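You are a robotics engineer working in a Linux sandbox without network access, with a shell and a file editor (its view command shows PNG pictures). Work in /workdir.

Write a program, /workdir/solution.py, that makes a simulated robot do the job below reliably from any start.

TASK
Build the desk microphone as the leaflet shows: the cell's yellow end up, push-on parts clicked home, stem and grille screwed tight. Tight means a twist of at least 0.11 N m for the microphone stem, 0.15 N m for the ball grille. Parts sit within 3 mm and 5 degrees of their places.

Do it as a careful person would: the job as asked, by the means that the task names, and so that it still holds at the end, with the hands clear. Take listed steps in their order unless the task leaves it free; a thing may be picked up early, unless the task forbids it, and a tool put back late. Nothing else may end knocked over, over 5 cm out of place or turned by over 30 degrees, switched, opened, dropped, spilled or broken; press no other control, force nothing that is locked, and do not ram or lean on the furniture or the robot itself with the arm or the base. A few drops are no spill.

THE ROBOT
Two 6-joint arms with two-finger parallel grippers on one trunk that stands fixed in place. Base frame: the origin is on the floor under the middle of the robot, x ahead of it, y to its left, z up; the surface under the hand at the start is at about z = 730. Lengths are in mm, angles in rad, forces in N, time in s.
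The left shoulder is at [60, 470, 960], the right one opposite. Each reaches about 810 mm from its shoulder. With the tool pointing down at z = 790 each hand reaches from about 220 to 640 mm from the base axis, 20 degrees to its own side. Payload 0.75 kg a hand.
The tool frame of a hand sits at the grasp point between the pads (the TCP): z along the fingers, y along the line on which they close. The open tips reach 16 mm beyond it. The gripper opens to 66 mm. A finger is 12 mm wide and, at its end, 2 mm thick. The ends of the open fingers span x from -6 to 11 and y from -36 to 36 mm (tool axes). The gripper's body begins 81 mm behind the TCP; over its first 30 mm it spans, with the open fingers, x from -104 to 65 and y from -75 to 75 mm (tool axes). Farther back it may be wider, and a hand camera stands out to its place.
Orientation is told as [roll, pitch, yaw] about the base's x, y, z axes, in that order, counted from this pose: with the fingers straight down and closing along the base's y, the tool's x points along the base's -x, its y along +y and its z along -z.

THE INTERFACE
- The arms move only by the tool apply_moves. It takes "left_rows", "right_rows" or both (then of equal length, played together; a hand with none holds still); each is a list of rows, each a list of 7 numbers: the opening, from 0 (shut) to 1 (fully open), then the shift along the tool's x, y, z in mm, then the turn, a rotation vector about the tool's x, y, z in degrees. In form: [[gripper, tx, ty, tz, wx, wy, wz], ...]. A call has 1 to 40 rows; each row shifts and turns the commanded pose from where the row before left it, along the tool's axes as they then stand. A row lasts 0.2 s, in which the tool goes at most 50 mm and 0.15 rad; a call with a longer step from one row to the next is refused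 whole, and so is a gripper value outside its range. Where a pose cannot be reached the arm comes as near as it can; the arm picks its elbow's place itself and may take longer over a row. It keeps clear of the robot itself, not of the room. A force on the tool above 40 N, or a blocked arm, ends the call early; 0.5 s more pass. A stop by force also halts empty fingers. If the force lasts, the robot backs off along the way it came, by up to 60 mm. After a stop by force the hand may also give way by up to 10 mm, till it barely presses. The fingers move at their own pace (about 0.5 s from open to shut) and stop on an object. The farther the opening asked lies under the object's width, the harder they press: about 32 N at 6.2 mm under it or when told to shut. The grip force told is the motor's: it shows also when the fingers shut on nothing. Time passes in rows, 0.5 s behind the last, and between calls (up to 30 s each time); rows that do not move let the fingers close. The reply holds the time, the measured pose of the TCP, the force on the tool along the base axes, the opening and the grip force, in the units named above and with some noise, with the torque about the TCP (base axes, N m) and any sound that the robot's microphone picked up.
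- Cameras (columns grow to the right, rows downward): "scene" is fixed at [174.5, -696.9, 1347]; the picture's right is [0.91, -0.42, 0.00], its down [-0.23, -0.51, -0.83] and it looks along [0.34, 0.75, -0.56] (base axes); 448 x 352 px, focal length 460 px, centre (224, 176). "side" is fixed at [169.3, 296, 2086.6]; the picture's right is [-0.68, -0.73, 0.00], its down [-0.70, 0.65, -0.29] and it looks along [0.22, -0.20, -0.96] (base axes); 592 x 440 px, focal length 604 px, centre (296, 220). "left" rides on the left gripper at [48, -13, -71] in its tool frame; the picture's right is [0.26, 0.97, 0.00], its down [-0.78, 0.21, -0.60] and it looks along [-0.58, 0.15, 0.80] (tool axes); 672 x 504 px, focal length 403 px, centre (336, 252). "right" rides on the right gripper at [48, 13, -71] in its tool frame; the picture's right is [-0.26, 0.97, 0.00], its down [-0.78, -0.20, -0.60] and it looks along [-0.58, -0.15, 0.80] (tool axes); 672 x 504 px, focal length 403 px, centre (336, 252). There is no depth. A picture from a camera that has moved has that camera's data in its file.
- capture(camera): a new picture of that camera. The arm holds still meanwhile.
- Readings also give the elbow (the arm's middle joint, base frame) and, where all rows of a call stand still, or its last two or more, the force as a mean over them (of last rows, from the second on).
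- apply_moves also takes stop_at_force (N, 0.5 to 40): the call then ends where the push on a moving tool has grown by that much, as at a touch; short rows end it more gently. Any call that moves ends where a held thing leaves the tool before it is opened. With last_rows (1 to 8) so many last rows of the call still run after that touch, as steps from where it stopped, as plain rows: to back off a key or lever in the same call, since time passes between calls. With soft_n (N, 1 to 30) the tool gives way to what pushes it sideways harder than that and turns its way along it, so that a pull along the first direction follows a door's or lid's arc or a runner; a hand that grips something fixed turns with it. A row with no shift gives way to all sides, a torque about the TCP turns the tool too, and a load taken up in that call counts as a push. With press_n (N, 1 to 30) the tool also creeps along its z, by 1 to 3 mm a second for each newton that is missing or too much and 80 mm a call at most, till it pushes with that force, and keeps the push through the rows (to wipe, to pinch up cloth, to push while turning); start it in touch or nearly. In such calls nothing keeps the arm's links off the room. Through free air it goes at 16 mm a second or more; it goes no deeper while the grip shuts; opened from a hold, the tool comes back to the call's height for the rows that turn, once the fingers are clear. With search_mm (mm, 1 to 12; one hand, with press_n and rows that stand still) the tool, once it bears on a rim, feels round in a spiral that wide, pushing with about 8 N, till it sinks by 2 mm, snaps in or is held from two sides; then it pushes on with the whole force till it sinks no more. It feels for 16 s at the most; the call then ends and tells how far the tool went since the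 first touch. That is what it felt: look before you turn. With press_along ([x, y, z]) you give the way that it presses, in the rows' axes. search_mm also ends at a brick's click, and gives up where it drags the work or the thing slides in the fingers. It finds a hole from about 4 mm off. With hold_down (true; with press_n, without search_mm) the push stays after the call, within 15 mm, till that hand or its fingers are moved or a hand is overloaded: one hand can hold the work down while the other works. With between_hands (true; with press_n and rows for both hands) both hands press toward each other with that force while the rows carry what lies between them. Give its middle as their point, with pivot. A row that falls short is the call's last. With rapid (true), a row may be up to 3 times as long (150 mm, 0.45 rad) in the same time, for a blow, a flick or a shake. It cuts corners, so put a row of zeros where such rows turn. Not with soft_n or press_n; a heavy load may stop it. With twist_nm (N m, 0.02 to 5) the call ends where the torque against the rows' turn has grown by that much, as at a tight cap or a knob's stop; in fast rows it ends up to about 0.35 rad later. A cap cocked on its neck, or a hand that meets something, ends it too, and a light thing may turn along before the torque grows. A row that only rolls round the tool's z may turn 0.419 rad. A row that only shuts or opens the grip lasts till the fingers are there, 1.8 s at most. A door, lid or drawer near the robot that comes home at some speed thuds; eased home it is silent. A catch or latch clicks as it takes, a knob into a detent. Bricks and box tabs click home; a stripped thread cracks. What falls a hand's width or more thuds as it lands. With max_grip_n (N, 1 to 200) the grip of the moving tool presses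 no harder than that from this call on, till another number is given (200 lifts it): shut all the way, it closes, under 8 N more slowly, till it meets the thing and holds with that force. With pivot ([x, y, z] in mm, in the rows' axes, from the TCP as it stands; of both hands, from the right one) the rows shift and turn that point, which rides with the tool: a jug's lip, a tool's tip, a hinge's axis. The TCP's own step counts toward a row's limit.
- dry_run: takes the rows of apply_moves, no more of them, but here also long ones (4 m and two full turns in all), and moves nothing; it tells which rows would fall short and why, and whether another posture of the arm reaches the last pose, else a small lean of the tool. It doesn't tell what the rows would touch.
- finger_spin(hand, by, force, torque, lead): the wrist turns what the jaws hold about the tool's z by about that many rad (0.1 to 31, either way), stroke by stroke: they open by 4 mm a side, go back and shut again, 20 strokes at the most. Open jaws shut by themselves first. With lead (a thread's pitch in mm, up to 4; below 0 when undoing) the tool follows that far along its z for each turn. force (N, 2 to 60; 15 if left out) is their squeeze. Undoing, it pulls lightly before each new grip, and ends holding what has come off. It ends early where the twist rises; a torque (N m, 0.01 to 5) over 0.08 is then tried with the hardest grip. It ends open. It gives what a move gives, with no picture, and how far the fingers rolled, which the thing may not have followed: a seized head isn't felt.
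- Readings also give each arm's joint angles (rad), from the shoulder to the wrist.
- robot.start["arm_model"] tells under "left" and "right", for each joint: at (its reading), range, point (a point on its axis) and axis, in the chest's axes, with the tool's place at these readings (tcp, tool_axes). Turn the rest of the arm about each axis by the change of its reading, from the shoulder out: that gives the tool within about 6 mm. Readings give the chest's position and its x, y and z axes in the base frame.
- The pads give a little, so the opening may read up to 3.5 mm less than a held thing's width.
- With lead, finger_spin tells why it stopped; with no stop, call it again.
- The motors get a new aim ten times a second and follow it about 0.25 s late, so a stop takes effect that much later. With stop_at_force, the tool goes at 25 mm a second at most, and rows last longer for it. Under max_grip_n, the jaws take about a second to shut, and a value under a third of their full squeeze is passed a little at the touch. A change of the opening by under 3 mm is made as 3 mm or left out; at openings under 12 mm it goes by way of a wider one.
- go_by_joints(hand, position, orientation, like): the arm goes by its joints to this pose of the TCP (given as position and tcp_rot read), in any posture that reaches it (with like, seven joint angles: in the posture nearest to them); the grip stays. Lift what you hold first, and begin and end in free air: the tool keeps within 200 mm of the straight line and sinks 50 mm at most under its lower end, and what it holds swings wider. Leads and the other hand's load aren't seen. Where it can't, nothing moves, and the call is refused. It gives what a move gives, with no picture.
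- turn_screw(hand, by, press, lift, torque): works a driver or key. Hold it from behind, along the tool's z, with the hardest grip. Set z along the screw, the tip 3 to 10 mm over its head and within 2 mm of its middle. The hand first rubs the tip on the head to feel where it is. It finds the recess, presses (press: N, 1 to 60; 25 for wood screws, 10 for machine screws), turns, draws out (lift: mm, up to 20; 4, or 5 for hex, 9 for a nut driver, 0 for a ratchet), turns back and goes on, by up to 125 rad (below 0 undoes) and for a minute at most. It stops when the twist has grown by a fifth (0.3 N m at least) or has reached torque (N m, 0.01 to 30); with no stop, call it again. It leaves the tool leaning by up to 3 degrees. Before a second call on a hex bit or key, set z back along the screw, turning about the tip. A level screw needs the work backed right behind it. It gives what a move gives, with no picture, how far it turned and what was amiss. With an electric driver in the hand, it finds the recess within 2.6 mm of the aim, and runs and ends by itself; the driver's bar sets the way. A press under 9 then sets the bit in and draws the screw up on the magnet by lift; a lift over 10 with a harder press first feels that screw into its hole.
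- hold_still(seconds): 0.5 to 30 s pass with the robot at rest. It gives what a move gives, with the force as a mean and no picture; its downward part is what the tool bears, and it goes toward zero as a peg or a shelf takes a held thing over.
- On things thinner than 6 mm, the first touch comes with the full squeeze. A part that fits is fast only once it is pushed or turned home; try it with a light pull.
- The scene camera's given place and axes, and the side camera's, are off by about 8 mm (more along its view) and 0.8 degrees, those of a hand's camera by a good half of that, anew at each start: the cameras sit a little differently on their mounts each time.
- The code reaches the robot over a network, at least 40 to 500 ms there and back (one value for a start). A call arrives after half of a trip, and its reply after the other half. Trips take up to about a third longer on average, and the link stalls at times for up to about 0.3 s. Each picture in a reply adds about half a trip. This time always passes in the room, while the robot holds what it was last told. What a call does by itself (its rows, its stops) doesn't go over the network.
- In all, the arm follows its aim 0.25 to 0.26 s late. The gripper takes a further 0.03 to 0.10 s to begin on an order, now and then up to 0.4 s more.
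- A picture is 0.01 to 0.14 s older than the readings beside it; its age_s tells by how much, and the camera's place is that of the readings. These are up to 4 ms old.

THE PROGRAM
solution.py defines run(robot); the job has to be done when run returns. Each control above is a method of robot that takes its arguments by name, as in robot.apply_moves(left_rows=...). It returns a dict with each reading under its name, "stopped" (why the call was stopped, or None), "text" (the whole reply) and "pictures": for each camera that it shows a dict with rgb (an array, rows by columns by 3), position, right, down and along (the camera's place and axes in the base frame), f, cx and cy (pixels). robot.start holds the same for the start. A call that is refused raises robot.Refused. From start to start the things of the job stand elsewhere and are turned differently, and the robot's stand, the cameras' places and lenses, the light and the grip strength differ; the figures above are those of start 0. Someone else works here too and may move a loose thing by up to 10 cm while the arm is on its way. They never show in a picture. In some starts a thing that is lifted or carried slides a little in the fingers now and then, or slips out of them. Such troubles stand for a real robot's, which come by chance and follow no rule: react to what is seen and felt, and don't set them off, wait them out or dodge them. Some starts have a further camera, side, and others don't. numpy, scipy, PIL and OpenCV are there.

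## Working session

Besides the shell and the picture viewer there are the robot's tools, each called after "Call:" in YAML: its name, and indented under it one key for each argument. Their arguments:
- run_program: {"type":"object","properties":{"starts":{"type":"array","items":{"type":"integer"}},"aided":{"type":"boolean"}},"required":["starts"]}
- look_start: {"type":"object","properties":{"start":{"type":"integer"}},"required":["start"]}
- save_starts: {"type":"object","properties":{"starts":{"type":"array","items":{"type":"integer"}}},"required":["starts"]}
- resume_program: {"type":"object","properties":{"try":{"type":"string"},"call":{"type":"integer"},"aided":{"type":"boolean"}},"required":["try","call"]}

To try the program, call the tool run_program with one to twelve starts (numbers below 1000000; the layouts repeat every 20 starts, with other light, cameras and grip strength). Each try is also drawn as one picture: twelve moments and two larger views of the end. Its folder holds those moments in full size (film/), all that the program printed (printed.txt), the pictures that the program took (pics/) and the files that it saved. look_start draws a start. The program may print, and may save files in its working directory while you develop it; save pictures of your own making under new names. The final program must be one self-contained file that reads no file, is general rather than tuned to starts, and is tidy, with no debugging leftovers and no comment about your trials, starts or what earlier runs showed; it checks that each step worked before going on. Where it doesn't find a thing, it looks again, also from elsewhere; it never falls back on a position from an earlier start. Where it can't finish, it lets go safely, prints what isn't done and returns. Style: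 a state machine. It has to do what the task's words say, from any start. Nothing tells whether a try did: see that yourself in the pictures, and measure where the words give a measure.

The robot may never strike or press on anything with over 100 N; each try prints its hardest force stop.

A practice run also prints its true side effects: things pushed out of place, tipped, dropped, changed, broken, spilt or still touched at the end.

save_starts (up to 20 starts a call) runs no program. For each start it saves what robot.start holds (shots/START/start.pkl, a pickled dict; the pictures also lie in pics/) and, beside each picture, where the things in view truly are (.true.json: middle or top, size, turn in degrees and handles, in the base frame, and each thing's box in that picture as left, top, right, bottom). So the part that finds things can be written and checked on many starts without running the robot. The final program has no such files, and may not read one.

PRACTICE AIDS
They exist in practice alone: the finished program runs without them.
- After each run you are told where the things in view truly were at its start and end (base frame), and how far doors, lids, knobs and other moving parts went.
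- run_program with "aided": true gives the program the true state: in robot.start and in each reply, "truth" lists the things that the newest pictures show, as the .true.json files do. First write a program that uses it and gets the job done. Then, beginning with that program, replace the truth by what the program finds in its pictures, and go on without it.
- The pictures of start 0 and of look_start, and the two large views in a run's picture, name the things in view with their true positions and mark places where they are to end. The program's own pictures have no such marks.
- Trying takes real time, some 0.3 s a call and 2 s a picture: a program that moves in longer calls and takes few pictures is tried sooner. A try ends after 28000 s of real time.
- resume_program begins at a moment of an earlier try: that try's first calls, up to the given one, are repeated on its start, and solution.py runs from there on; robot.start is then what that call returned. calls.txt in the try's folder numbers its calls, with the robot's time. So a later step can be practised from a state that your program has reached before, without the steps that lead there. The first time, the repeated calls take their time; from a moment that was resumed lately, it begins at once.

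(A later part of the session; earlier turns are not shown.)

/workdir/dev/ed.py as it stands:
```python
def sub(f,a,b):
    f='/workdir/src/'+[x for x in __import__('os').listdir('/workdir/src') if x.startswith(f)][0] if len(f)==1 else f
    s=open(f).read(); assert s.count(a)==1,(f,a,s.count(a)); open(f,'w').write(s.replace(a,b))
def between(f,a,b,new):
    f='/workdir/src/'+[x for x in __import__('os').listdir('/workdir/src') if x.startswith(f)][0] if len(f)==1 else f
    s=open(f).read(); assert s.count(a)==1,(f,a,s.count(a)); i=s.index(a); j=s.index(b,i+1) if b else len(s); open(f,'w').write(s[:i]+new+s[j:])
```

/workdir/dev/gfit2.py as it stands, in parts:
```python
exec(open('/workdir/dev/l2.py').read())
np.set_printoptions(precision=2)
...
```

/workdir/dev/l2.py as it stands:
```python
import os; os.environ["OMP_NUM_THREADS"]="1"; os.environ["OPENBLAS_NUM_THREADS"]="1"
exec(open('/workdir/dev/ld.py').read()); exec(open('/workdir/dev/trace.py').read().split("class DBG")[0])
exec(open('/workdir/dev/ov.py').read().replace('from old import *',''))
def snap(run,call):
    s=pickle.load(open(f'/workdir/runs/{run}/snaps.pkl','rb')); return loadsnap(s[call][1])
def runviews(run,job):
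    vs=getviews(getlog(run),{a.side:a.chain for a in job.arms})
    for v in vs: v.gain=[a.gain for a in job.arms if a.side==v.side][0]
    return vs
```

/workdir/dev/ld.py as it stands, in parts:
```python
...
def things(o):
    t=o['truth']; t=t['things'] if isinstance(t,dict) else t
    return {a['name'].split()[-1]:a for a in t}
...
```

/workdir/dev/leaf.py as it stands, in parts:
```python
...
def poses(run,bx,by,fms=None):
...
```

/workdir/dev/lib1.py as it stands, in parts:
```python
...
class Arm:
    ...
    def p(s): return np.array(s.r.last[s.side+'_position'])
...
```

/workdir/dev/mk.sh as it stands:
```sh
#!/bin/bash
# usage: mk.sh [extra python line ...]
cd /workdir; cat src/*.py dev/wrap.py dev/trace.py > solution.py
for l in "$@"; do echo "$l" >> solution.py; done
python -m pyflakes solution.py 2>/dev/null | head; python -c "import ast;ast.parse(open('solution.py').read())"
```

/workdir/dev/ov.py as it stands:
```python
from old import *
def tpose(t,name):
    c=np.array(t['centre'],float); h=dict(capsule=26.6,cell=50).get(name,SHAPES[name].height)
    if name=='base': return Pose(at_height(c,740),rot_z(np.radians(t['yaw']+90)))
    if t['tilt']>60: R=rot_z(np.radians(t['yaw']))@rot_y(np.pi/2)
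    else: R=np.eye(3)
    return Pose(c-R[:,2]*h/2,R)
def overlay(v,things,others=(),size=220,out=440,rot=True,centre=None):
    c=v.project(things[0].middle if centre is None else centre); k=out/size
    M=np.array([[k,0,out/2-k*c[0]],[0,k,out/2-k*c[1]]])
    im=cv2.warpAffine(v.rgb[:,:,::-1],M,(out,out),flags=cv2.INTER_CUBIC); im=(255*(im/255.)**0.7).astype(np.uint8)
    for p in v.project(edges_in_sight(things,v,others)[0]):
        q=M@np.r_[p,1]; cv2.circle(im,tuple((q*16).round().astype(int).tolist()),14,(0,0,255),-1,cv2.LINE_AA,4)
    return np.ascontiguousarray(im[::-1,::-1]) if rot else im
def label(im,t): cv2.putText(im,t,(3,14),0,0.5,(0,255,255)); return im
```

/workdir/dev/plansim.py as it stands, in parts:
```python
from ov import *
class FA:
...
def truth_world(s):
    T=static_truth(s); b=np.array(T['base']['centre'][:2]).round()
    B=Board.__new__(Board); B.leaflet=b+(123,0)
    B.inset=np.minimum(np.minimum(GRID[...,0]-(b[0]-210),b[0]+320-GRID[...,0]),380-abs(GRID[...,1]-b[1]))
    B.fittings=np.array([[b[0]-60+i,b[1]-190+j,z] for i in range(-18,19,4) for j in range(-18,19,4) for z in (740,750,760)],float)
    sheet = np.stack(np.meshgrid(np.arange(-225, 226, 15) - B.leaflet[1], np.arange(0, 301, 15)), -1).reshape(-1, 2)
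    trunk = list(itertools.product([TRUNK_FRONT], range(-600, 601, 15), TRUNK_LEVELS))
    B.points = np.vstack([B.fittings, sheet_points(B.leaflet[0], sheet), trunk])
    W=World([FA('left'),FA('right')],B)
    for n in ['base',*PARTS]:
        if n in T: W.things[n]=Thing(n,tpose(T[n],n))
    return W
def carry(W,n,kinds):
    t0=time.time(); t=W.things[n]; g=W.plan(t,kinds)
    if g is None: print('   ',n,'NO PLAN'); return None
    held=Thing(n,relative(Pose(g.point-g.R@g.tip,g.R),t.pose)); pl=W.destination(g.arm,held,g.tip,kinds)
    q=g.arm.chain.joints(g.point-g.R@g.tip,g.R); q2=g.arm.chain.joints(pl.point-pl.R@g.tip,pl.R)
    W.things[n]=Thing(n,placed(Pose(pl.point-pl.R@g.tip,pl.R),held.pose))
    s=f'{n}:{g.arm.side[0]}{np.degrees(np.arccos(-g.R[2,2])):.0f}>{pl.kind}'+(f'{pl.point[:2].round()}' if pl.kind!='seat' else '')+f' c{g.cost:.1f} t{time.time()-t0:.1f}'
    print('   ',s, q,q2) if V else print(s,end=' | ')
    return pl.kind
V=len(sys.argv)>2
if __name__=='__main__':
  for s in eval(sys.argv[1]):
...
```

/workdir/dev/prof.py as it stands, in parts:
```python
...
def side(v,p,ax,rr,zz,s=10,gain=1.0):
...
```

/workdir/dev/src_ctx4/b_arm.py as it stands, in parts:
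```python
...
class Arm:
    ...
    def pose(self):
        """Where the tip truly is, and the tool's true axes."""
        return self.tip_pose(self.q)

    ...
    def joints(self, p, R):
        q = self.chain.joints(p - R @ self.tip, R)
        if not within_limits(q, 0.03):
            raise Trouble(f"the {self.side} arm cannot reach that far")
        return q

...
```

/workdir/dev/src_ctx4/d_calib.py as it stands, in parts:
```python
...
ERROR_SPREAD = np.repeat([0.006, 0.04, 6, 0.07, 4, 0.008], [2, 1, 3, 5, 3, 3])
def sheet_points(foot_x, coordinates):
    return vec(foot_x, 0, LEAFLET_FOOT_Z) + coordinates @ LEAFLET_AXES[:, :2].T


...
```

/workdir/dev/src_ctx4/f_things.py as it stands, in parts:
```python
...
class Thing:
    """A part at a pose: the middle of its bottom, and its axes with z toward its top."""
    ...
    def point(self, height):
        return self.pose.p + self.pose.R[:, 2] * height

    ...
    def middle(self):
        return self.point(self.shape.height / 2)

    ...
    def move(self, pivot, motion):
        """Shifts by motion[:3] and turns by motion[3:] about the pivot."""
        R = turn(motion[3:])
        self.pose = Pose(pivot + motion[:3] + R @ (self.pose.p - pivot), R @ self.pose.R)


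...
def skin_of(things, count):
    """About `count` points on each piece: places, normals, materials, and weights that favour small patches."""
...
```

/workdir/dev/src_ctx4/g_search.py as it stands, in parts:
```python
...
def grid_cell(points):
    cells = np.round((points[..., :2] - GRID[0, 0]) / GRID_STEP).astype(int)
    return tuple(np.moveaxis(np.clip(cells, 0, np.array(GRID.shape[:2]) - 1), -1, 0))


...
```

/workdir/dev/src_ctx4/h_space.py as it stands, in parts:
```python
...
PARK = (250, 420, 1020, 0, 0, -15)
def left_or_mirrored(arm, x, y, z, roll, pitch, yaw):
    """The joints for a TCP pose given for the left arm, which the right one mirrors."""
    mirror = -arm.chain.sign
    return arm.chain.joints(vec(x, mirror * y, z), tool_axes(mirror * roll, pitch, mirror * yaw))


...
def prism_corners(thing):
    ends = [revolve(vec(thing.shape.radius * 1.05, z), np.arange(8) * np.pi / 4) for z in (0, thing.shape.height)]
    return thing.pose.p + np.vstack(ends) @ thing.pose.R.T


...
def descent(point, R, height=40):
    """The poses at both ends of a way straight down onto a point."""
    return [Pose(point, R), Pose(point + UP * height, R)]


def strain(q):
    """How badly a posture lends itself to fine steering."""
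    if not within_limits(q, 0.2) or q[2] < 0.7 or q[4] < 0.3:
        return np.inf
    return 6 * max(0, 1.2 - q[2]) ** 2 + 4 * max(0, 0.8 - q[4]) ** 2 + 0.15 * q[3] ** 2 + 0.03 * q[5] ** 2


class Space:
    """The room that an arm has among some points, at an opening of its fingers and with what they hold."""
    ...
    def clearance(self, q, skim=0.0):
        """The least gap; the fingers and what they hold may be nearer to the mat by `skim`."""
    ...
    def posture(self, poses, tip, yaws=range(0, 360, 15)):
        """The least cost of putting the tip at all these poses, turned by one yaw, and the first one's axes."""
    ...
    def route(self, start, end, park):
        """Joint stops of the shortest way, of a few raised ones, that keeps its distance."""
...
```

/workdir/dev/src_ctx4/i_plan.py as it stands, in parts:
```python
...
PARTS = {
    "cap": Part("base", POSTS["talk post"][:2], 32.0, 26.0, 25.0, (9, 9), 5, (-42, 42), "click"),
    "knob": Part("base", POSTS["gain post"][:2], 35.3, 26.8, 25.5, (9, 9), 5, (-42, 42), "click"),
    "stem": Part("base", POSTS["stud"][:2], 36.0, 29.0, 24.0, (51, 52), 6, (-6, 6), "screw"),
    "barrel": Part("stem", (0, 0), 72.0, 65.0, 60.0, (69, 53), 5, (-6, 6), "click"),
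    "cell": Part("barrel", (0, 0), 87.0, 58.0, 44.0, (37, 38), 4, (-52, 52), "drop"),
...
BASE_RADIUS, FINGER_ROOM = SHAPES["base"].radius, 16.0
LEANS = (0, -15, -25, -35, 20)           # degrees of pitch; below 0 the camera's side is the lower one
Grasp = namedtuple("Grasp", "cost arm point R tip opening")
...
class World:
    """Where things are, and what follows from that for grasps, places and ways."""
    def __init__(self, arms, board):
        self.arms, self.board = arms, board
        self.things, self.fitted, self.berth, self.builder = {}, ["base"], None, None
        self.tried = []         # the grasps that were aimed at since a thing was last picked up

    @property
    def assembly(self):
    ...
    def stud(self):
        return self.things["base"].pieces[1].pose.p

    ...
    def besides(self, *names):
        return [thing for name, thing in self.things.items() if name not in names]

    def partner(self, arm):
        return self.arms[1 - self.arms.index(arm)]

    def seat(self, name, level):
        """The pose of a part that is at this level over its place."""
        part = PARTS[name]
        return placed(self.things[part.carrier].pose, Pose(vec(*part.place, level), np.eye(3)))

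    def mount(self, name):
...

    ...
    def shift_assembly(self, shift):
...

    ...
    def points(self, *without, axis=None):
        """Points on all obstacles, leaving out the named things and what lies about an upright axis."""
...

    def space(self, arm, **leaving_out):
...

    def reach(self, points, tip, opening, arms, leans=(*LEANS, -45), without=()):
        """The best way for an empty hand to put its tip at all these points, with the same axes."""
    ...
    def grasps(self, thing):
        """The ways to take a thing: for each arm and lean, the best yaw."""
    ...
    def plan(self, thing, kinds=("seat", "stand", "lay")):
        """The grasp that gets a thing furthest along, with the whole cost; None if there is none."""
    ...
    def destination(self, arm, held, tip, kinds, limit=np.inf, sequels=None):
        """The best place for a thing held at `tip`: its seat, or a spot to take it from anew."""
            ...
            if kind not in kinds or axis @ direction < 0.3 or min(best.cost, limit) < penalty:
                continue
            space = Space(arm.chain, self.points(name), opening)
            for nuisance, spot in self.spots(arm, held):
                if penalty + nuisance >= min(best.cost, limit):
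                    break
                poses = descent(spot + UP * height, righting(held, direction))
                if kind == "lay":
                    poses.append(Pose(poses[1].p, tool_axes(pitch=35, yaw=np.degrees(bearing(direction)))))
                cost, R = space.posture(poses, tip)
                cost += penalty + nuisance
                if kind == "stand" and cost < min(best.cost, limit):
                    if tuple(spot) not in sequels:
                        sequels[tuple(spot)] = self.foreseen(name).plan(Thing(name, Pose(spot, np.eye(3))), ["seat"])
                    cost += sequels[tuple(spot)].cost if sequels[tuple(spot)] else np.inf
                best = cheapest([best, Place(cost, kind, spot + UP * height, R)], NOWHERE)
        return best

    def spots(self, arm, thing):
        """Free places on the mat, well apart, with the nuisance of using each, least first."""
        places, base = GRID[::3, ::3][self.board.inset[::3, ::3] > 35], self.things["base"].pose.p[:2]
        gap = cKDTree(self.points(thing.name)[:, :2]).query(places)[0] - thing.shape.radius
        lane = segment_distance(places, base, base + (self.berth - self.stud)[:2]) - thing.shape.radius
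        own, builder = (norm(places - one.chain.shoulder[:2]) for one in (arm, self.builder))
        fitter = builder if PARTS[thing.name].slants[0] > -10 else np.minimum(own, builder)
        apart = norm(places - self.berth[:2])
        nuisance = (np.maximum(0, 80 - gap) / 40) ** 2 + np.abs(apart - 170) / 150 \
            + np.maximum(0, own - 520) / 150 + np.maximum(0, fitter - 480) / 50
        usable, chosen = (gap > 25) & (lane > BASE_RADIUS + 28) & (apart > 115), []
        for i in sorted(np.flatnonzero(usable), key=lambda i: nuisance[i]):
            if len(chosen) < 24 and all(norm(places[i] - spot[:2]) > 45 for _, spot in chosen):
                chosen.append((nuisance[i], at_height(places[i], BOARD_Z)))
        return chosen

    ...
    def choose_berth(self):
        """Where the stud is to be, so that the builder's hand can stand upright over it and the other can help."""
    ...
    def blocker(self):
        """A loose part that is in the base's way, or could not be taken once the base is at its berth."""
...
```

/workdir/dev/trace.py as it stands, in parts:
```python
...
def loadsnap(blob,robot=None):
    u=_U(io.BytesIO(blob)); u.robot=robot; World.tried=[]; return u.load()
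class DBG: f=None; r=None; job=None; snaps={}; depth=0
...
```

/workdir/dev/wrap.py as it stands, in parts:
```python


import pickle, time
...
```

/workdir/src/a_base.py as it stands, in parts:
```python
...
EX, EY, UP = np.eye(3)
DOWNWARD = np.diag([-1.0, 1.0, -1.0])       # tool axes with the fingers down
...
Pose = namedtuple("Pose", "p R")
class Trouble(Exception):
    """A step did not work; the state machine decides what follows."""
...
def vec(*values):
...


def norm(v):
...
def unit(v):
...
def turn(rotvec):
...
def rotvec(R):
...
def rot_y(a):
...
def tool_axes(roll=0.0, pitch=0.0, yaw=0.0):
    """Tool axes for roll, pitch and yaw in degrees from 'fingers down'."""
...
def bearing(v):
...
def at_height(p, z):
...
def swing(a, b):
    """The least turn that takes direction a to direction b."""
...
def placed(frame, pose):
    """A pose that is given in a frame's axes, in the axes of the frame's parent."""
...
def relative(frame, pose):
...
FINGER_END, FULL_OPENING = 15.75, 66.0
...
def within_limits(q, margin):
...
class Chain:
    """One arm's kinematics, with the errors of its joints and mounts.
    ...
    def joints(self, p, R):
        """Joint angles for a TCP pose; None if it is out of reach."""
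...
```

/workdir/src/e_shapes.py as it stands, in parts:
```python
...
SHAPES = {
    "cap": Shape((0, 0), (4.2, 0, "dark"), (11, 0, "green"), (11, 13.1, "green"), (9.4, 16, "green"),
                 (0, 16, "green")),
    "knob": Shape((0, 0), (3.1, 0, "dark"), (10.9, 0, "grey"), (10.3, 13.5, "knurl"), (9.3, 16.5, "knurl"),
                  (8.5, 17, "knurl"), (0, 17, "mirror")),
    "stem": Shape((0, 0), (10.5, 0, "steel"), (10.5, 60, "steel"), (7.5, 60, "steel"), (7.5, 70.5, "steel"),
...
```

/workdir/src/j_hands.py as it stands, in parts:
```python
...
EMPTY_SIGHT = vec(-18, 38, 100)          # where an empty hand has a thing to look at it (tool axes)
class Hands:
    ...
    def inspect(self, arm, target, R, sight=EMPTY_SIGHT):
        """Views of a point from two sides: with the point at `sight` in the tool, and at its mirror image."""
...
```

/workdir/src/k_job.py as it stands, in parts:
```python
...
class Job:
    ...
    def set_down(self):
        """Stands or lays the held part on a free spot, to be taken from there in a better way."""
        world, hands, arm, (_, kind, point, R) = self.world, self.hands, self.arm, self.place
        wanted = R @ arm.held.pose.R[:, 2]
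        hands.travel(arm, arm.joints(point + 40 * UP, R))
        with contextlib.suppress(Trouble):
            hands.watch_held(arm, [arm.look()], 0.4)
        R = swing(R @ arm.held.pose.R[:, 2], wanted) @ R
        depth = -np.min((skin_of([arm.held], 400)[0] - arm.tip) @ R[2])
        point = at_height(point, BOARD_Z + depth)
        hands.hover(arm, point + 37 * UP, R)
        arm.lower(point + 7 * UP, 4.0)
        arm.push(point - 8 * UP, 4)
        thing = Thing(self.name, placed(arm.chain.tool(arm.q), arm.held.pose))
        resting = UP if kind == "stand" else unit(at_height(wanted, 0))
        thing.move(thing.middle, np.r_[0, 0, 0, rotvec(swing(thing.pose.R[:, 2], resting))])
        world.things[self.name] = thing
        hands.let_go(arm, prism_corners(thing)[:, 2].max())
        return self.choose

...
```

```bash
cd /workdir; python - <<'E'
exec(open('/workdir/dev/ed.py').read())
sub('i','''                    poses.append(Pose(poses[1].p, tool_axes(pitch=35, yaw=np.degrees(bearing(direction)))))
''','''                    poses += descent(poses[0].p, tool_axes(pitch=28, yaw=np.degrees(bearing(direction))))
''')
sub('i','''        self.tried = []         # the grasps that were aimed at since a thing was last picked up
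''','''        self.tried = []         # the grasps that were aimed at since a thing was last picked up
        self.used = []          # the names of the things that were set down, and the spots
''')
sub('i','''        usable, chosen = (gap > 25)''','''        nuisance += 2 * sum(norm(places - spot[:2]) < 40 for name, spot in self.used if name == thing.name)
        usable, chosen = (gap > 25)''')
sub('k','''        wanted = R @ arm.held.pose.R[:, 2]
''','''        wanted = R @ arm.held.pose.R[:, 2]
        world.used.append((self.name, point))
''')
E
sed -i 's/World.tried=\[\];/World.tried=[]; World.used=[];/' dev/trace.py
cat > dev/fuzz.py <<'E'
exec(open('/workdir/dev/l2.py').read())
exec(open('/workdir/dev/plansim.py').read().replace('from ov import *','').split('def carry')[0].replace("B.points = np","B.stand=sheet_points(B.leaflet[0], sheet); B.points = np"))
class Fail(Exception): pass
def scramble(W,rng):
    for n in PARTS:
        t=W.things[n]; start=t.pose
        for k in range(30):
            t.pose=start
            big=rng.random()<0.3
            d=rng.normal(0,3,2)+(big*rng.uniform(0,100)*unit(rng.normal(size=2)))
            yaw=rng.uniform(-np.pi,np.pi) if (big or rng.random()<0.3) else 0
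            if n=='cell' and not big: pass
            t.move(t.middle,np.r_[d,0,0,0,yaw])
            pts=skin_of([t],100)[0]
            if W.board.inset[grid_cell(pts)].min()>8 and cKDTree(W.points(n)[:,:2]).query(pts[:,:2])[0].min()>14 and norm((t.middle-W.things['base'].middle)[:2])>80: break
        else: t.pose=start
def go(W,arm,q):
    if np.abs(q-arm.q).max()>0.02: W.space(arm).route(arm.q,q,left_or_mirrored(arm,*PARK))
    arm.q=q
def park(W,arm): go(W,arm,left_or_mirrored(arm,*PARK))
class H(Hands):
    def travel(s,arm,q): go(s.world,arm,q)
def J(arm,p,R,tip):
    q=arm.chain.joints(p-R@tip,R)
    if not within_limits(q,0.03): raise Trouble('cannot reach')
    return q
FA.look=lambda s:1
def carry(W,n,kinds,rng,log):
    t=W.things[n]; g=W.plan(t,kinds); h=H(W)
    if g is None: raise Fail(f'no plan {n} at {t.middle} ax {t.pose.R[:,2]}')
    a=g.arm; park(W,W.partner(a)); a.width=66; h.inspect(a,t.middle,g.R); a.width=g.opening
    go(W,a,J(a,g.point+UP*(prism_corners(t)[:,2].max()-g.point[2]+28),g.R,g.tip))
    held=Thing(n,relative(Pose(g.point-g.R@g.tip,g.R),t.pose)); del W.things[n]
    held.move(g.tip,np.r_[rng.normal(0,1),0,rng.normal(0,1),0,rng.normal(0,0.02),0])
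    a.held=held; a.width=2*t.shape.radius; a.q=J(a,g.point+40*UP,g.R,g.tip)
    pl=W.destination(a,held,g.tip,kinds)
    if pl.kind is None: raise Fail(f'no place {n}')
    log.append(f'{n}:{a.side[0]}{np.degrees(np.arccos(-g.R[2,2])):.0f}>{pl.kind}'+(f'{pl.point[:2].round()}' if pl.kind!='seat' else '')+f' c{g.cost:.1f}')
    if pl.kind=='seat':
        part=PARTS[n]
        h.inspect(a,W.seat(n,part.meets).p,pl.R,vec(8, 32, max(held.pose.p[2], FINGER_END) + 45))
        go(W,a,J(a,W.seat(n,part.meets).p+26*UP,pl.R,held.pose.p)); a.held=None; W.mount(n)
        a.width+=18; a.q=J(a,pl.point+UP*(W.things[n].point(SHAPES[n].height)[2]+part.rests-part.home+32-pl.point[2]),pl.R,g.tip)
        return pl.kind,a
    go(W,a,J(a,pl.point+40*UP,pl.R,g.tip)); a.held=None; W.used.append((n,pl.point))
    t=Thing(n,placed(Pose(pl.point-pl.R@g.tip,pl.R),held.pose))
    t.move(t.middle,np.r_[rng.normal(0,3,2),0,rotvec(swing(t.pose.R[:,2],UP if pl.kind=='stand' else unit(at_height(t.pose.R[:,2],0))))])
    t.move(t.middle,vec(0,0,740-skin_of([t],400)[0][:,2].min(),0,0,0))
    W.things[n]=t; a.width+=18; a.q=J(a,pl.point+UP*(prism_corners(t)[:,2].max()+32-pl.point[2]),pl.R,g.tip)
    return pl.kind,a
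def sim(s,seed,log):
    rng=np.random.default_rng([s,seed]); W=truth_world(s); sim.W=W
    for a in W.arms: a.chain=Chain(a.side,rng.normal(size=17)*ERROR_SPREAD*0.5); a.q=left_or_mirrored(a,*PARK)
    scramble(W,rng); W.choose_berth(); h=H(W)
    log.append(f'{W.stud[:2].round()}->{W.berth[:2].round()} {W.builder.side}')
    if norm((W.berth-W.stud)[:2])>22:
        for k in range(9):
            n=W.blocker()
            if not n: break
            carry(W,n,('stand','lay'),rng,log)
        else: raise Fail('blocker loop')
        lane=np.linspace(W.stud,at_height(W.berth,W.stud[2]),3)+4*UP
        g=W.reach(lane,vec(3,0,FINGER_END),30,W.arms,without=W.fitted); a=g.arm; park(W,W.partner(a)); a.width=66; h.inspect(a,W.stud,g.R)
        a.width=30; go(W,a,J(a,W.stud+39*UP,g.R,g.tip))
        W.shift_assembly(W.berth-W.stud+rng.normal(0,3,3)); W.things['base'].move(W.stud,vec(0,0,0,0,0,rng.uniform(-.6,.6)))
        a.q=J(a,W.stud+45*UP,g.R,g.tip); a.width=66; h.inspect(a,W.things['base'].middle,g.R,EMPTY_SIGHT+vec(-15,0,50)); log.append('DRAG')
    for n in PARTS:
        part=PARTS[n]
        for k in range(5):
            r,a=carry(W,n,('seat','stand','lay'),rng,log)
            if r=='seat': break
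        else: raise Fail(f'loop {n}')
        if n=='stem': W.berth=W.stud
        t=W.things[n]
        if n=='grille':
            hold=W.partner(W.builder); park(W,W.builder); tip=vec(2,0,2); point=W.things['barrel'].point(32)
            cost,R=Space(hold.chain,W.points(axis=point),66).posture([Pose(point,tool_axes(pitch=-82))],tip,range(0,360,10))
            if cost==np.inf: raise Fail('no hold')
            hold.width=66; h.inspect(hold,point,R,vec(-5,25,85)); go(W,hold,J(hold,point-55*R[:,2],R,tip)); hold.q=J(hold,point,R,tip); hold.width=31
            a=W.builder; g=W.reach([t.point(part.grips[0])],vec(.5,0,FINGER_END-part.bite),2*t.shape.radius+FINGER_ROOM,[a],[0])
            a.width=66; h.inspect(a,t.point(part.grips[0]),g.R); go(W,a,J(a,g.point+52*UP,g.R,g.tip))
            hold.q=J(hold,point-65*R[:,2],R,tip); hold.width=66
        park(W,W.partner(a)); top=t.point(SHAPES[n].height)
        g=W.reach([top+40*UP],vec(3,0,FINGER_END),66,[a]); a.width=66; h.inspect(a,top-12*UP,g.R)
        if part.fixing!='screw':
            sh={"barrel":61,"ring":11}.get(n); W.reach([t.point(sh or SHAPES[n].height)],vec(3,0,FINGER_END),40 if sh else 0,[a])
    for a in W.arms:
        park(W,W.partner(a)); target=W.things['barrel'].point(20); a.width=66
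        h.inspect(a,target,tool_axes(pitch=-20,yaw=np.degrees(bearing(target-a.chain.shoulder))),vec(-85,30,125))
    for a in W.arms: park(W,a)
if __name__=='__main__':
  import traceback
  for s,seed in eval(sys.argv[1]):
    log=[]; t0=time.time()
    try: sim(s,seed,log); print(s,seed,'ok',len(log),f'{time.time()-t0:.0f}s',*(log if len(log)>16 or len(sys.argv)>2 else ()),flush=True)
    except Exception as e: print(s,seed,'FAIL',repr(e),'@',[x.name+':'+str(x.lineno) for x in traceback.extract_tb(e.__traceback__)[1:]],' | '.join(log),flush=True)
E
cd dev; python fuzz.py "[(5,0),(5,1),(19,0)]" v
```

```text
5 0 ok 13 7s [445.   0.]->[310.  48.] left barrel:l19>stand[280. 216.] c4.4 DRAG cap:r15>seat c1.1 knob:l0>seat c0.8 stem:l19>lay[400. 192.] c12.2 stem:l28>stand[436. 168.] c3.8 stem:l0>seat c0.0 barrel:l0>seat c0.0 cell:r25>seat c0.4 ring:r25>seat c0.4 capsule:r25>seat c0.4 grille:r25>seat c0.4
5 1 ok 12 7s [445.   0.]->[310.  32.] left DRAG cap:r0>seat c0.8 knob:l20>seat c1.0 stem:l28>stand[352. 228.] c3.8 stem:l0>seat c0.0 barrel:l28>stand[304. 204.] c4.9 barrel:l0>seat c0.0 cell:r15>seat c0.3 ring:r15>seat c0.1 capsule:r15>seat c0.2 grille:r15>seat c0.2
19 0 ok 14 11s [445. -50.]->[310.  48.] left cell:l0>stand[280. 216.] c3.2 DRAG cap:l0>seat c0.9 knob:l28>stand[352. 168.] c6.0 knob:l0>seat c0.8 stem:l28>stand[412. 144.] c4.6 stem:l0>seat c0.0 barrel:l28>stand[376. 204.] c3.6 barrel:l0>seat c0.0 cell:l0>seat c0.1 ring:r20>seat c0.4 capsule:r20>seat c0.3 grille:r25>seat c0.3
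```

```bash
cd /workdir/dev; (timeout 560 python fuzz.py "[(s,k) for k in range(2,5) for s in range(20)]" > /tmp/fz1.txt &); timeout 560 python fuzz.py "[(s,k) for k in range(5,8) for s in range(20)]" > /tmp/fz2.txt; sleep 5; cat /tmp/fz1.txt /tmp/fz2.txt | wc -l; cat /tmp/fz1.txt /tmp/fz2.txt | awk 'length>25' | cut -c1-520
```

```text
113
8 3 FAIL Fail('no plan barrel at [520.8 366.2 756. ] ax [-1.   0.1  0. ]') @ ['sim:70', 'carry:30'] [445. 100.]->[310.  48.] left | cap:l0>stand[280. 216.] c4.2 | DRAG | cap:l0>seat c1.0 | knob:l0>seat c0.8 | stem:l28>stand[340. 216.] c4.0 | stem:l0>seat c0.0
13 3 FAIL Fail('no plan barrel at [495.6 206.  756. ] ax [ 0.9 -0.5  0. ]') @ ['sim:70', 'carry:30'] [445. -50.]->[310.  40.] left | cap:r0>stand[ 268. -120.] c4.0 | DRAG | cap:r0>seat c1.0 | knob:l0>seat c0.7 | stem:l28>stand[268. 204.] c3.6 | stem:l0>seat c0.0
7 4 FAIL Fail('no plan stem at [235.  425.3 750. ] ax [-0.3 -1.   0. ]') @ ['sim:70', 'carry:30'] [395. 100.]->[286.  96.] left | DRAG | cap:l20>seat c1.1 | knob:l0>seat c0.8
13 4 FAIL Fail('no plan barrel at [594.2 215.1 756. ] ax [-0.9 -0.4  0. ]') @ ['sim:70', 'carry:30'] [445. -50.]->[310.  40.] left | cap:l20>stand[256. 204.] c4.3 | DRAG | cap:l20>seat c1.1 | knob:l0>seat c0.7 | stem:l28>stand[352. 204.] c3.8 | stem:l0>seat c0.0
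12 7 FAIL Fail('no plan barrel at [523.2 147.5 756. ] ax [ 0.9 -0.5  0. ]') @ ['sim:60', 'carry:30'] [545.   0.]->[406.  80.] left | cap:l0>stand[400. 252.] c3.9 | knob:l20>stand[472. 240.] c4.6
```

```bash
cd /workdir/dev; cat > /tmp/p2.py <<'E'
import sys; sys.argv=['x']
src=open('/workdir/dev/fuzz.py').read().split("if __name__")[0]; exec(src)
np.set_printoptions(precision=2)
for s,k,n in ((8,3,'barrel'),(13,3,'barrel'),(7,4,'stem'),(13,4,'barrel'),(12,7,'barrel')):
  try: sim(s,k,[])
  except Fail as e: print(s,k,e,'leaflet',sim.W.board.leaflet)
  w=sim.W; th=w.things[n]
  print('   near',[(t.name,t.middle.round()) for t in w.besides(n) if norm(t.middle-th.middle)<140])
  print('   grasps',[(g.arm.side[0],round(g.cost,1)) for g in w.grasps(th) if g.cost<np.inf])
  arm=w.arms[0]; sp=Space(arm.chain,w.points(n),2*th.shape.radius+9); pt=th.point(52); tip=vec(3,0,FINGER_END-5)
  for lean in (0,19,40,-40):
    for e in (1,-1):
      R=tool_axes(pitch=lean,yaw=np.degrees(bearing(th.pose.R[:,2]*e)))
      qs=[arm.chain.joints(pt+h*UP-R@tip,R) for h in (0,40)]
      print('     ',lean,e,[None if q is None else (q,round(strain(q),1),round(float(sp.clearance(q,35)),1)) for q in qs])
E
python /tmp/p2.py | sed 's/np.float64//g; s/array//g'
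```

```text
8 3 no plan barrel at [520.83 366.16 756.  ] ax [-1.    0.07  0.  ] leaflet [546. 100.]
   near []
   grasps []
      0 1 [(([ 0.21,  0.62,  1.64, -0.  ,  0.91, -2.98]), inf, 12.8), (([ 0.21,  0.54,  1.64, -0.  ,  1.  , -2.98]), inf, 26.8)]
      0 -1 [(([ 0.21,  0.63,  1.61, -0.  ,  0.92,  0.16]), (0.0), -3.1), (([ 0.21,  0.55,  1.6 , -0.  ,  1.01,  0.16]), (0.0), 11.7)]
      19 1 [(([ 0.24,  0.49,  1.96, -0.18,  0.39, -2.79]), (0.9), 28.8), (([ 0.24,  0.39,  1.96, -0.14,  0.5 , -2.83]), inf, 41.8)]
      19 -1 [(([0.19, 0.86, 1.21, 0.04, 1.43, 0.13]), (0.0), -3.6), (([0.19, 0.78, 1.2 , 0.04, 1.51, 0.13]), (0.0), -4.6)]
      40 1 [(([ 0.27,  0.49,  2.21, -2.65,  0.35, -0.3 ]), (1.9), 25.9), (([ 0.27,  0.37,  2.23, -2.4 ,  0.26, -0.56]), inf, 41.2)]
      40 -1 [(([0.17, 1.32, 0.4 , 0.09, 2.15, 0.15]), inf, -16.7), (([0.17, 1.22, 0.47, 0.09, 2.18, 0.15]), inf, -14.0)]
      -40 1 [(([ 0.17,  1.24,  0.54,  0.09,  2.08, -3.  ]), inf, -13.1), (([ 0.17,  1.16,  0.58,  0.09,  2.13, -2.99]), inf, -14.0)]
      -40 -1 [(([ 0.27,  0.49,  2.2 , -2.62,  0.33,  2.81]), inf, 26.0), (([ 0.27,  0.36,  2.21, -2.33,  0.24,  2.52]), inf, 44.9)]
13 3 no plan barrel at [495.58 205.96 756.  ] ax [ 0.85 -0.52  0.  ] leaflet [546. -50.]
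   near []
   grasps []
      0 1 [(([ 0.56,  0.86,  1.3 ,  0.06,  1.03, -0.03]), (0.0), 1.1), (([ 0.56,  0.78,  1.29,  0.06,  1.11, -0.03]), (0.0), 13.9)]
      0 -1 [(([ 0.56,  0.84,  1.34,  0.06,  1.01, -3.17]), inf, 17.6), (([ 0.56,  0.77,  1.33,  0.06,  1.1 , -3.17]), inf, 30.4)]
      19 1 [(([ 0.56,  1.16,  0.73,  0.06,  1.63, -0.03]), inf, -24.3), (([ 0.56,  1.1 ,  0.72,  0.06,  1.7 , -0.03]), inf, -11.3)]
      19 -1 [(([ 0.56,  0.68,  1.71,  0.05,  0.47, -3.17]), inf, 41.2), (([ 0.56,  0.59,  1.7 ,  0.05,  0.56, -3.17]), inf, 48.6)]
      40 1 [None, None]
      40 -1 [(([ 0.56,  0.65,  2.  , -3.05,  0.16, -0.06]), inf, 25.9), (([ 0.56,  0.53,  2.01, -2.99,  0.06, -0.13]), inf, 50.2)]
      -40 1 [(([ 0.56,  0.64,  1.98, -3.05,  0.14,  3.07]), inf, 26.1), (([ 0.56,  0.53,  1.99, -2.93,  0.04,  2.95]), inf, 54.2)]
      -40 -1 [None, None]
7 4 no plan stem at [234.98 425.25 750.  ] ax [-0.26 -0.97  0.  ] leaflet [496. 100.]
   near []
   grasps []
      0 1 [(([ 0.36,  0.08,  2.75, -0.  ,  0.27, -1.38]), inf, -0.3), (([ 0.36, -0.13,  2.73, -0.01,  0.5 , -1.38]), inf, 8.5)]
      0 -1 [(([ 0.33,  0.07,  2.75, -0.  ,  0.27,  1.73]), inf, -0.3), (([ 0.33, -0.13,  2.73, -0.01,  0.5 ,  1.73]), inf, 10.2)]
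      19 1 [(([ 0.7 ,  0.17,  2.68, -0.63,  0.48, -0.45]), inf, -12.6), (([ 0.7 , -0.02,  2.67, -0.48,  0.65, -0.64]), inf, -0.5)]
      19 -1 [(([-0.04,  0.15,  2.73,  0.75,  0.43,  0.65]), inf, -7.8), (([-0.04, -0.05,  2.72,  0.54,  0.6 ,  0.9 ]), inf, 15.5)]
      40 1 [(([ 0.95,  0.39,  2.54, -0.72,  0.81, -0.13]), (0.1), -20.4), (([ 0.95,  0.22,  2.55, -0.64,  0.93, -0.25]), (0.1), -19.8)]
      40 -1 [(([-0.33,  0.38,  2.61,  0.85,  0.75,  0.26]), inf, -3.9), (([-0.33,  0.19,  2.63,  0.74,  0.87,  0.42]), inf, 3.9)]
      -40 1 [(([-0.31,  0.36,  2.63,  0.86,  0.75, -2.87]), inf, -3.9), (([-0.31,  0.17,  2.64,  0.75,  0.88, -2.7 ]), inf, 3.9)]
      -40 -1 [(([ 0.94,  0.37,  2.55, -0.73,  0.81,  3.  ]), inf, -18.9), (([ 0.94,  0.2 ,  2.56, -0.65,  0.93,  2.87]), inf, -7.9)]
13 4 no plan barrel at [594.16 215.08 756.  ] ax [-0.91 -0.42  0.  ] leaflet [546. -50.]
   near []
   grasps []
      0 1 [(([ 0.43,  1.07,  0.74,  0.02,  1.32, -2.28]), inf, -17.3), (([ 0.43,  1.01,  0.72,  0.02,  1.4 , -2.28]), (1.5), -8.2)]
      0 -1 [(([0.42, 1.09, 0.69, 0.02, 1.34, 0.86]), inf, -15.8), (([0.42, 1.03, 0.67, 0.02, 1.42, 0.86]), inf, -10.4)]
      19 1 [(([ 0.52,  0.9 ,  1.12, -0.32,  0.95, -2.  ]), (0.2), -16.2), (([ 0.53,  0.83,  1.11, -0.3 ,  1.02, -2.03]), (0.2), -3.5)]
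      19 -1 [None, None]
      40 1 [(([ 0.63,  0.87,  1.33, -0.91,  0.8 , -1.43]), (0.2), -14.8), (([ 0.63,  0.79,  1.34, -0.85,  0.85, -1.51]), (0.2), -2.5)]
      40 -1 [None, None]
      -40 1 [None, None]
      -40 -1 [(([ 0.63,  0.87,  1.32, -0.9 ,  0.81,  1.69]), (0.2), -14.5), (([ 0.63,  0.79,  1.33, -0.84,  0.85,  1.61]), (0.2), -2.5)]
12 7 no plan barrel at [523.15 147.53 756.  ] ax [ 0.89 -0.46  0.  ] leaflet [646.   0.]
   near [('knob', ([468., 242., 748.]))]
   grasps []
      0 1 [(([0.61, 1.04, 0.85, 0.01, 1.3 , 0.14]), inf, 37.2), (([0.61, 0.98, 0.83, 0.01, 1.38, 0.14]), (0.8), 48.8)]
      0 -1 [(([ 0.62,  1.01,  0.91,  0.01,  1.27, -3.  ]), inf, 37.2), (([ 0.62,  0.95,  0.89,  0.01,  1.35, -3.  ]), inf, 51.6)]
      19 1 [None, None]
      19 -1 [(([ 0.63,  0.79,  1.41, -0.07,  0.67, -2.92]), inf, 42.2), (([ 0.63,  0.71,  1.4 , -0.06,  0.75, -2.93]), inf, 57.0)]
      40 1 [None, None]
      40 -1 [(([ 0.66,  0.71,  1.74, -1.49,  0.15, -1.5 ]), inf, 13.5), (([ 0.66,  0.62,  1.75, -0.86,  0.18, -2.13]), inf, 39.2)]
      -40 1 [(([ 0.66,  0.71,  1.72, -1.31,  0.15,  1.47]), inf, 14.4), (([ 0.66,  0.62,  1.73, -0.76,  0.19,  0.91]), inf, 35.1)]
      -40 -1 [None, None]
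```

```bash
cd /workdir; python - <<'E'
exec(open('/workdir/dev/ed.py').read())
between('i','    def grasps(self, thing):','    def plan(self','''    def grasps(self, thing):
        """The ways to take a thing: for each arm and lean, the best yaw.  About a lying one the hand may also roll."""
        part, axis, points = PARTS[thing.name], thing.pose.R[:, 2], self.points(thing.name)
        lying = abs(axis[2]) < 0.5
        point = thing.point(part.grips[int(lying)])
        room = point[2] - prism_corners(thing)[:, 2].min()
        leans = np.radians((19, 28, 40, -40, 0) if lying else LEANS if axis[2] > 0 else (40, -40))
        rolls = np.radians((0, 13, -13, 26, -26) if lying else (0,))
        for arm, spare in itertools.product(self.arms, (FINGER_ROOM, 9)):
            opening = min(2 * thing.shape.radius + spare, FULL_OPENING)
            space = Space(arm.chain, points, opening)
            for lean, roll in itertools.product(leans, rolls):
                axes = turn(EX * roll) @ rot_y(lean) @ DOWNWARD
                bite = min(part.bite, (room - 1.5 - np.abs(axes[2, :2]) @ (5, opening / 2)) / -axes[2, 2])
                if roll and bite < 2:
                    continue
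                tip = vec(0.5 if part.fixing == "screw" and not lying else 3, 0, FINGER_END - bite)
                for yaws in [[np.degrees(bearing(axis * end))] for end in (1, -1)] if lying else [range(0, 360, 15)]:
                    cost, R = space.posture(descent(point, axes), tip, yaws)
                    repeats = sum(old.arm is arm and norm(rotvec(old.R.T @ R)) < 0.3 for old in self.tried)
                    cost += 1.07 * lean ** 2 + 40 * abs(roll) + 0.1 * (FINGER_ROOM - spare) + 3 * max(0, repeats - 1)
                    yield Grasp(cost, arm, point, R, tip, opening)

''')
E
cd dev; python fuzz.py "[(8,3),(13,3),(7,4),(13,4),(12,7),(5,0)]" v | cut -c1-420
```

```text
8 3 ok 13 13s [445. 100.]->[310.  48.] left cap:l0>stand[280. 216.] c4.2 DRAG cap:l0>seat c1.0 knob:l0>seat c0.8 stem:l28>stand[340. 216.] c4.0 stem:l0>seat c0.0 barrel:l31>stand[340. 216.] c13.5 barrel:l0>seat c0.0 cell:r25>seat c0.4 ring:r15>seat c0.8 capsule:r15>seat c0.8 grille:r25>seat c0.3
13 3 ok 14 11s [445. -50.]->[310.  40.] left cap:r0>stand[ 268. -120.] c4.0 DRAG cap:r0>seat c1.0 knob:l0>seat c0.7 stem:l28>stand[268. 204.] c3.6 stem:l0>seat c0.0 barrel:l23>lay[388. 192.] c21.8 barrel:l28>stand[304. 216.] c3.6 barrel:l0>seat c0.0 cell:r20>seat c0.4 ring:r20>seat c0.4 capsule:r20>seat c0.3 grille:r25>seat c0.4
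7 4 ok 14 11s [395. 100.]->[286.  96.] left DRAG cap:l20>seat c1.1 knob:l0>seat c0.8 stem:l13>lay[412. 216.] c22.4 stem:l28>stand[412. 264.] c3.9 stem:l0>seat c0.0 barrel:l19>lay[376. 240.] c12.3 barrel:l28>stand[304. 264.] c3.6 barrel:l0>seat c0.0 cell:r25>seat c0.7 ring:r25>seat c0.5 capsule:r20>seat c1.4 grille:r25>seat c0.7
13 4 ok 14 14s [445. -50.]->[310.  40.] left cap:l20>stand[256. 204.] c4.3 DRAG cap:l20>seat c1.1 knob:l0>seat c0.7 stem:l28>stand[352. 204.] c3.8 stem:l0>seat c0.0 barrel:l26>lay[412. 180.] c31.6 barrel:l28>stand[364. 204.] c3.6 barrel:l0>seat c0.0 cell:r20>seat c0.3 ring:r20>seat c0.4 capsule:r20>seat c0.3 grille:r25>seat c0.4
12 7 ok 15 14s [545.   0.]->[406.  80.] left cap:l0>stand[400. 252.] c3.9 knob:l20>stand[472. 240.] c4.6 DRAG cap:l0>seat c0.8 knob:l0>seat c0.7 stem:l28>stand[352. 240.] c3.6 stem:l0>seat c0.0 barrel:l23>lay[352. 240.] c23.1 barrel:l28>stand[412. 252.] c3.8 barrel:l0>seat c0.2 cell:r35>seat c1.2 ring:r35>seat c1.0 capsule:r35>seat c1.1 grille:r35>seat c1.3
5 0 ok 13 6s [445.   0.]->[310.  48.] left barrel:l19>stand[280. 216.] c4.4 DRAG cap:r15>seat c1.1 knob:l0>seat c0.8 stem:l19>lay[400. 192.] c12.2 stem:l28>stand[436. 168.] c3.8 stem:l0>seat c0.0 barrel:l0>seat c0.0 cell:r25>seat c0.4 ring:r25>seat c0.4 capsule:r25>seat c0.4 grille:r25>seat c0.4
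```

```bash
cd /workdir; cat > dev/rolled.txt <<'E'
_g=World.grasps
def _rolled(w,t):
    gs=[g for g in _g(w,t) if g.cost<np.inf]
    want=[g._replace(cost=g.cost%9) for g in gs if abs(np.degrees(np.arcsin(abs(g.R[2,1])))-ROLLS[t.name])<2] if abs(t.pose.R[2,2])<0.5 else []
    return want or gs
World.grasps=_rolled
STOP=lambda n,j: n=='fetch' and j.name=='cell' and 'barrel' in j.done
E
dev/mk.sh "$(cat dev/rolled.txt)" "ROLLS=dict(stem=13,barrel=26)"; cd dev; (nohup python fuzz.py "[(s,k) for k in range(8,16) for s in range(20)]" > /tmp/fz3.txt 2>&1 &)
```

```text
(no output)
```

Call:
run_program:
  starts: [105,62,66]
  aided: true

```text
start 105: the program ran to its end; ended at 587 s after 452 calls; force stops 0; side effects: none; picture: runs/046_start105/film.png
truly, at the start (base frame, mm): microphone cell middle [315.0, -240.0, 765.0], turned 123.0 degrees; channel colour ring middle [496.0, -143.0, 745.0], turned -10.0 degrees; gain wheel knob middle [401.0, 316.0, 748.0], turned 76.0 degrees; talk button cap middle [350.0, -128.0, 748.0], turned -48.0 degrees; microphone stem middle [352.0, 328.0, 750.0], turned 140.0 degrees; microphone barrel middle [321.0, 139.0, 756.0], turned -126.0 degrees; ball grille middle [466.0, -317.0, 768.0], turned -21.0 degrees; microphone capsule middle [416.0, -125.0, 753.0], turned -9.0 degrees; microphone base middle [423.0, 0.0, 758.0], turned -90.0 degrees; microphone work board middle [478.0, 0.0, 750.0], turned -90.0 degrees; microphone leaflet middle [642.0, 0.0, 873.0], turned -90.0 degrees
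truly, at the end (base frame, mm): microphone cell middle [315.0, -240.0, 765.0], turned 122.0 degrees; channel colour ring middle [496.0, -143.0, 745.0], turned -10.0 degrees; gain wheel knob middle [257.0, 33.0, 774.0], turned 92.0 degrees; talk button cap middle [295.0, -8.0, 773.0], turned 26.0 degrees; microphone stem middle [309.0, 44.0, 800.0], turned -101.0 degrees; microphone barrel middle [310.0, 44.0, 868.0], turned -38.0 degrees; ball grille middle [466.0, -317.0, 768.0], turned -21.0 degrees; microphone capsule middle [416.0, -125.0, 753.0], turned -10.0 degrees; microphone base middle [293.0, 29.0, 758.0], turned -47.0 degrees; microphone work board middle [478.0, 0.0, 750.0], turned -90.0 degrees; microphone leaflet middle [642.0, 0.0, 873.0], turned -90.0 degrees

start 62: the program ran to its end; ended at 816 s after 544 calls; force stops 0; side effects: none; picture: runs/046_start62/film.png
truly, at the start (base frame, mm): microphone cell middle [324.0, -19.0, 765.0], turned -107.0 degrees; channel colour ring middle [319.0, -293.0, 745.0], turned -103.0 degrees; gain wheel knob middle [525.0, 195.0, 748.0], turned 148.0 degrees; talk button cap middle [409.0, 322.0, 748.0], turned 71.0 degrees; microphone stem middle [305.0, 279.0, 750.0], turned -114.0 degrees; microphone barrel middle [400.0, 251.0, 756.0], turned -81.0 degrees; ball grille middle [543.0, -322.0, 768.0], turned 130.0 degrees; microphone capsule middle [464.0, -160.0, 753.0], turned -147.0 degrees; microphone base middle [423.0, -50.0, 758.0], turned -90.0 degrees; microphone work board middle [478.0, -50.0, 750.0], turned -90.0 degrees; microphone leaflet middle [642.0, -50.0, 873.0], turned -90.0 degrees
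truly, at the end (base frame, mm): microphone cell middle [288.0, -133.0, 765.0], turned -123.0 degrees; channel colour ring middle [319.0, -293.0, 745.0], turned -103.0 degrees; gain wheel knob middle [254.0, 51.0, 774.0], turned 26.0 degrees; talk button cap middle [277.0, 0.0, 773.0], turned -110.0 degrees; microphone stem middle [307.0, 45.0, 800.0], turned -31.0 degrees; microphone barrel middle [307.0, 46.0, 868.0], turned 34.0 degrees; ball grille middle [543.0, -322.0, 768.0], turned 130.0 degrees; microphone capsule middle [464.0, -160.0, 753.0], turned -147.0 degrees; microphone base middle [287.0, 36.0, 758.0], turned -65.0 degrees; microphone work board middle [478.0, -50.0, 750.0], turned -90.0 degrees; microphone leaflet middle [642.0, -50.0, 873.0], turned -90.0 degrees

start 66: the program ran to its end; ended at 625 s after 471 calls; force stops 0; side effects: none; picture: runs/046_start66/film.png
truly, at the start (base frame, mm): microphone cell middle [458.0, -102.0, 765.0], turned 99.0 degrees; channel colour ring middle [382.0, -187.0, 745.0], turned 142.0 degrees; gain wheel knob middle [457.0, 441.0, 748.0], turned 125.0 degrees; talk button cap middle [564.0, 356.0, 748.0], turned -31.0 degrees; microphone stem middle [440.0, 348.0, 750.0], turned -59.0 degrees; microphone barrel middle [516.0, 258.0, 756.0], turned -11.0 degrees; ball grille middle [531.0, -271.0, 768.0], turned 171.0 degrees; microphone capsule middle [554.0, -118.0, 753.0], turned -31.0 degrees; microphone base middle [473.0, 100.0, 758.0], turned -90.0 degrees; microphone work board middle [528.0, 100.0, 750.0], turned -90.0 degrees; microphone leaflet middle [692.0, 100.0, 873.0], turned -90.0 degrees
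truly, at the end (base frame, mm): microphone cell middle [458.0, -102.0, 765.0], turned 99.0 degrees; channel colour ring middle [382.0, -187.0, 745.0], turned 142.0 degrees; gain wheel knob middle [307.0, 97.0, 774.0], turned 125.0 degrees; talk button cap middle [314.0, 42.0, 773.0], turned 103.0 degrees; microphone stem middle [356.0, 75.0, 800.0], turned 13.0 degrees; microphone barrel middle [356.0, 75.0, 868.0], turned -56.0 degrees; ball grille middle [531.0, -271.0, 768.0], turned 171.0 degrees; microphone capsule middle [554.0, -118.0, 753.0], turned -31.0 degrees; microphone base middle [334.0, 72.0, 758.0], turned -83.0 degrees; microphone work board middle [528.0, 100.0, 750.0], turned -90.0 degrees; microphone leaflet middle [692.0, 100.0, 873.0], turned -90.0 degrees
```

```bash
cd /workdir; dev/sum.sh 046 | grep -v END; for s in 105 62 66; do grep "plan \(stem\|barrel\)\|shut . \(stem\|barrel\)\|dest" runs/046_start$s/dbg.txt | grep -v "dest seat" | cut -c1-150; done; cat /tmp/fz3.txt | wc -l; awk 'length>25' /tmp/fz3.txt | cut -c1-520
```

```text
--- 046_start105
| barrel@60: F D | @98: drag | cap@127: F O C | knob@173: F O O C | stem@256: F D F O S C | barrel@390: F O C | cell@450: F
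--- 046_start62
| cell@60: F D | @95: drag | cap@126: F O C | knob@174: F O C | stem@233: F [252 the left hand has not got hold of the stem] R SV F D F D F O S C | barrel@451: F D F O C | cell@542: F
--- 046_start66
| @60: drag | cap@90: F O C | knob@135: F O C | stem@190: F [208 the left hand has not got hold of the stem] R SV F D F O S C | barrel@376: F D F O C | cell@469: F
  60   plan barrel left cost 3.8 lean 37 open 48 q [0.65 0.84 1.44 0.43 1.36 1.41] 
  79   shut l barrel at [326.8 141.6 754.9] F[-3.6  3.5  9.4] w30.4 grip 27.8 
  81   dest stand [268.  204.  794.7] cost 3.3 slant -62 
 256   plan stem left cost 4.7 lean 31 open 37 q [0.18 0.35 2.54 1.64 0.45 0.94] 
 280   shut l stem at [342.8 334.4 752.2] F[0.2 0.5 6.9] w20.0 grip 28.4 
 282   dest stand [364.  204.  792.2] cost 3.4 slant -62 
 299   plan stem left cost 0.0 lean 0 open 37 q [ 0.73  0.45  1.87 -0.07  0.83 -0.12] 
 315   shut l stem at [364.5 201.3 792.5] F[-1.5  2.2 -1.1] w19.8 grip 28.5 
 351   shut l stem at [309.8  36.2 818.3] F[-0.6  0.6 -0.7] w19.5 grip 28.1 
 361   shut l stem at [309.9  36.8 816.8] F[-3.   4.3  3.2] w19.8 grip 28.2 
 370   shut l stem at [309.8  38.2 815. ] F[0.2 0.4 4.4] w19.9 grip 27.9 
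 390   plan barrel left cost 0.0 lean 0 open 48 q [ 0.91  0.25  2.14 -0.07  0.77  0.07] 
 409   shut l barrel at [269.7 202.9 811.4] F[ 0.8 -1.4  0.4] w23.2 grip 27.8 
  78   dest stand [ 292.  -132.   776.1] cost 3.4 slant 1 
 233   plan stem left cost 4.1 lean 31 open 37 q [ 0.94  0.6   1.92 -0.39  1.08 -0.8 ] 
 280   plan stem left cost 12.5 lean 23 open 37 q [0.76 0.49 2.08 0.51 0.78 1.48] 
 306   shut l stem at [251.2 188.9 749.1] F[-0.1  0.2  8.7] w19.8 grip 33.2 
 308   dest lay [316.  204.  752.5] cost 12.2 slant 109 
 325   plan stem left cost 3.9 lean 31 open 37 q [0.54 0.6  1.92 0.59 0.93 1.26] 
 342   shut l stem at [318.5 203.  750.8] F[-1.3 -0.1  0.3] w19.6 grip 33.1 
 344   dest stand [268.  204.  793.7] cost 3.3 slant -63 
 361   plan stem left cost 0.1 lean 0 open 37 q [ 0.93  0.3   2.15 -0.03  0.69 -0.05] 
 377   shut l stem at [267.1 203.2 791.1] F[ 1.9 -1.7  0.9] w19.7 grip 33.4 
 404   shut l stem at [310.3  43.  818.9] F[-1.2  1.6  3.5] w19.9 grip 32.7 
 416   shut l stem at [310.5  42.7 816.9] F[ 0.5  0.1 -0.5] w19.6 grip 33.1 
 427   shut l stem at [310.2  44.  816.3] F[ 2.2 -3.4  0.5] w19.7 grip 32.5 
 451   plan barrel left cost 3.8 lean 37 open 48 q [0.23 0.71 1.72 0.68 1.07 1.64] 
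 471   shut l barrel at [422.8 263.3 753.8] F[-6.1  3.7 18.1] w31.3 grip 32.9 
 473   dest stand [304.  216.  793.4] cost 3.3 slant -62 
 491   plan barrel left cost 0.0 lean 0 open 48 q [ 0.83  0.28  2.08 -0.03  0.78  0.11] 
 504   shut l barrel at [303.4 216.  809.3] F[-0.5 -0.8  5.6] w24.0 grip 32.9 
 190   plan stem left cost 3.6 lean 31 open 37 q [ 0.54  0.78  1.51 -0.44  1.25 -0.19] 
 236   plan stem left cost 3.6 lean 31 open 37 q [ 0.26  0.72  1.65  0.16  1.31 -0.21] 
 260   shut l stem at [385.3 346.5 750.3] F[-2.3  2.4 11.5] w19.8 grip 33.5 
 262   dest stand [328.  240.  793.9] cost 3.3 slant -62 
 278   plan stem left cost 0.0 lean 0 open 37 q [ 0.7   0.33  2.08 -0.    0.75 -0.07] 
 294   shut l stem at [329.3 239.8 791.6] F[ 0.4 -1.4  4.9] w19.5 grip 33.0 
 324   shut l stem at [358.7  70.  819.5] F[ 1.1 -3.2  2.7] w19.8 grip 33.5 
 335   shut l stem at [358.4  71.4 817.6] F[0.9 0.  1.2] w19.8 grip 33.2 
 346   shut l stem at [358.6  70.9 815.6] F[-2.1  1.5  2.8] w19.5 grip 33.0 
 376   plan barrel left cost 3.9 lean 37 open 48 q [ 0.72  0.72  1.69 -0.98  0.78 -1.95] 
 398   shut l barrel at [505.9 235.9 754.7] F[-1.1  1.1  7.4] w31.4 grip 32.6 
 400   dest stand [328.  240.  793.6] cost 3.3 slant -63 
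 417   plan barrel left cost 0.0 lean 0 open 48 q [ 0.7   0.29  2.06 -0.    0.81 -0.07] 
 432   shut l barrel at [332.5 239.8 810.1] F[ 1.8 -0.5 -0.1] w24.0 grip 33.0 
46
```

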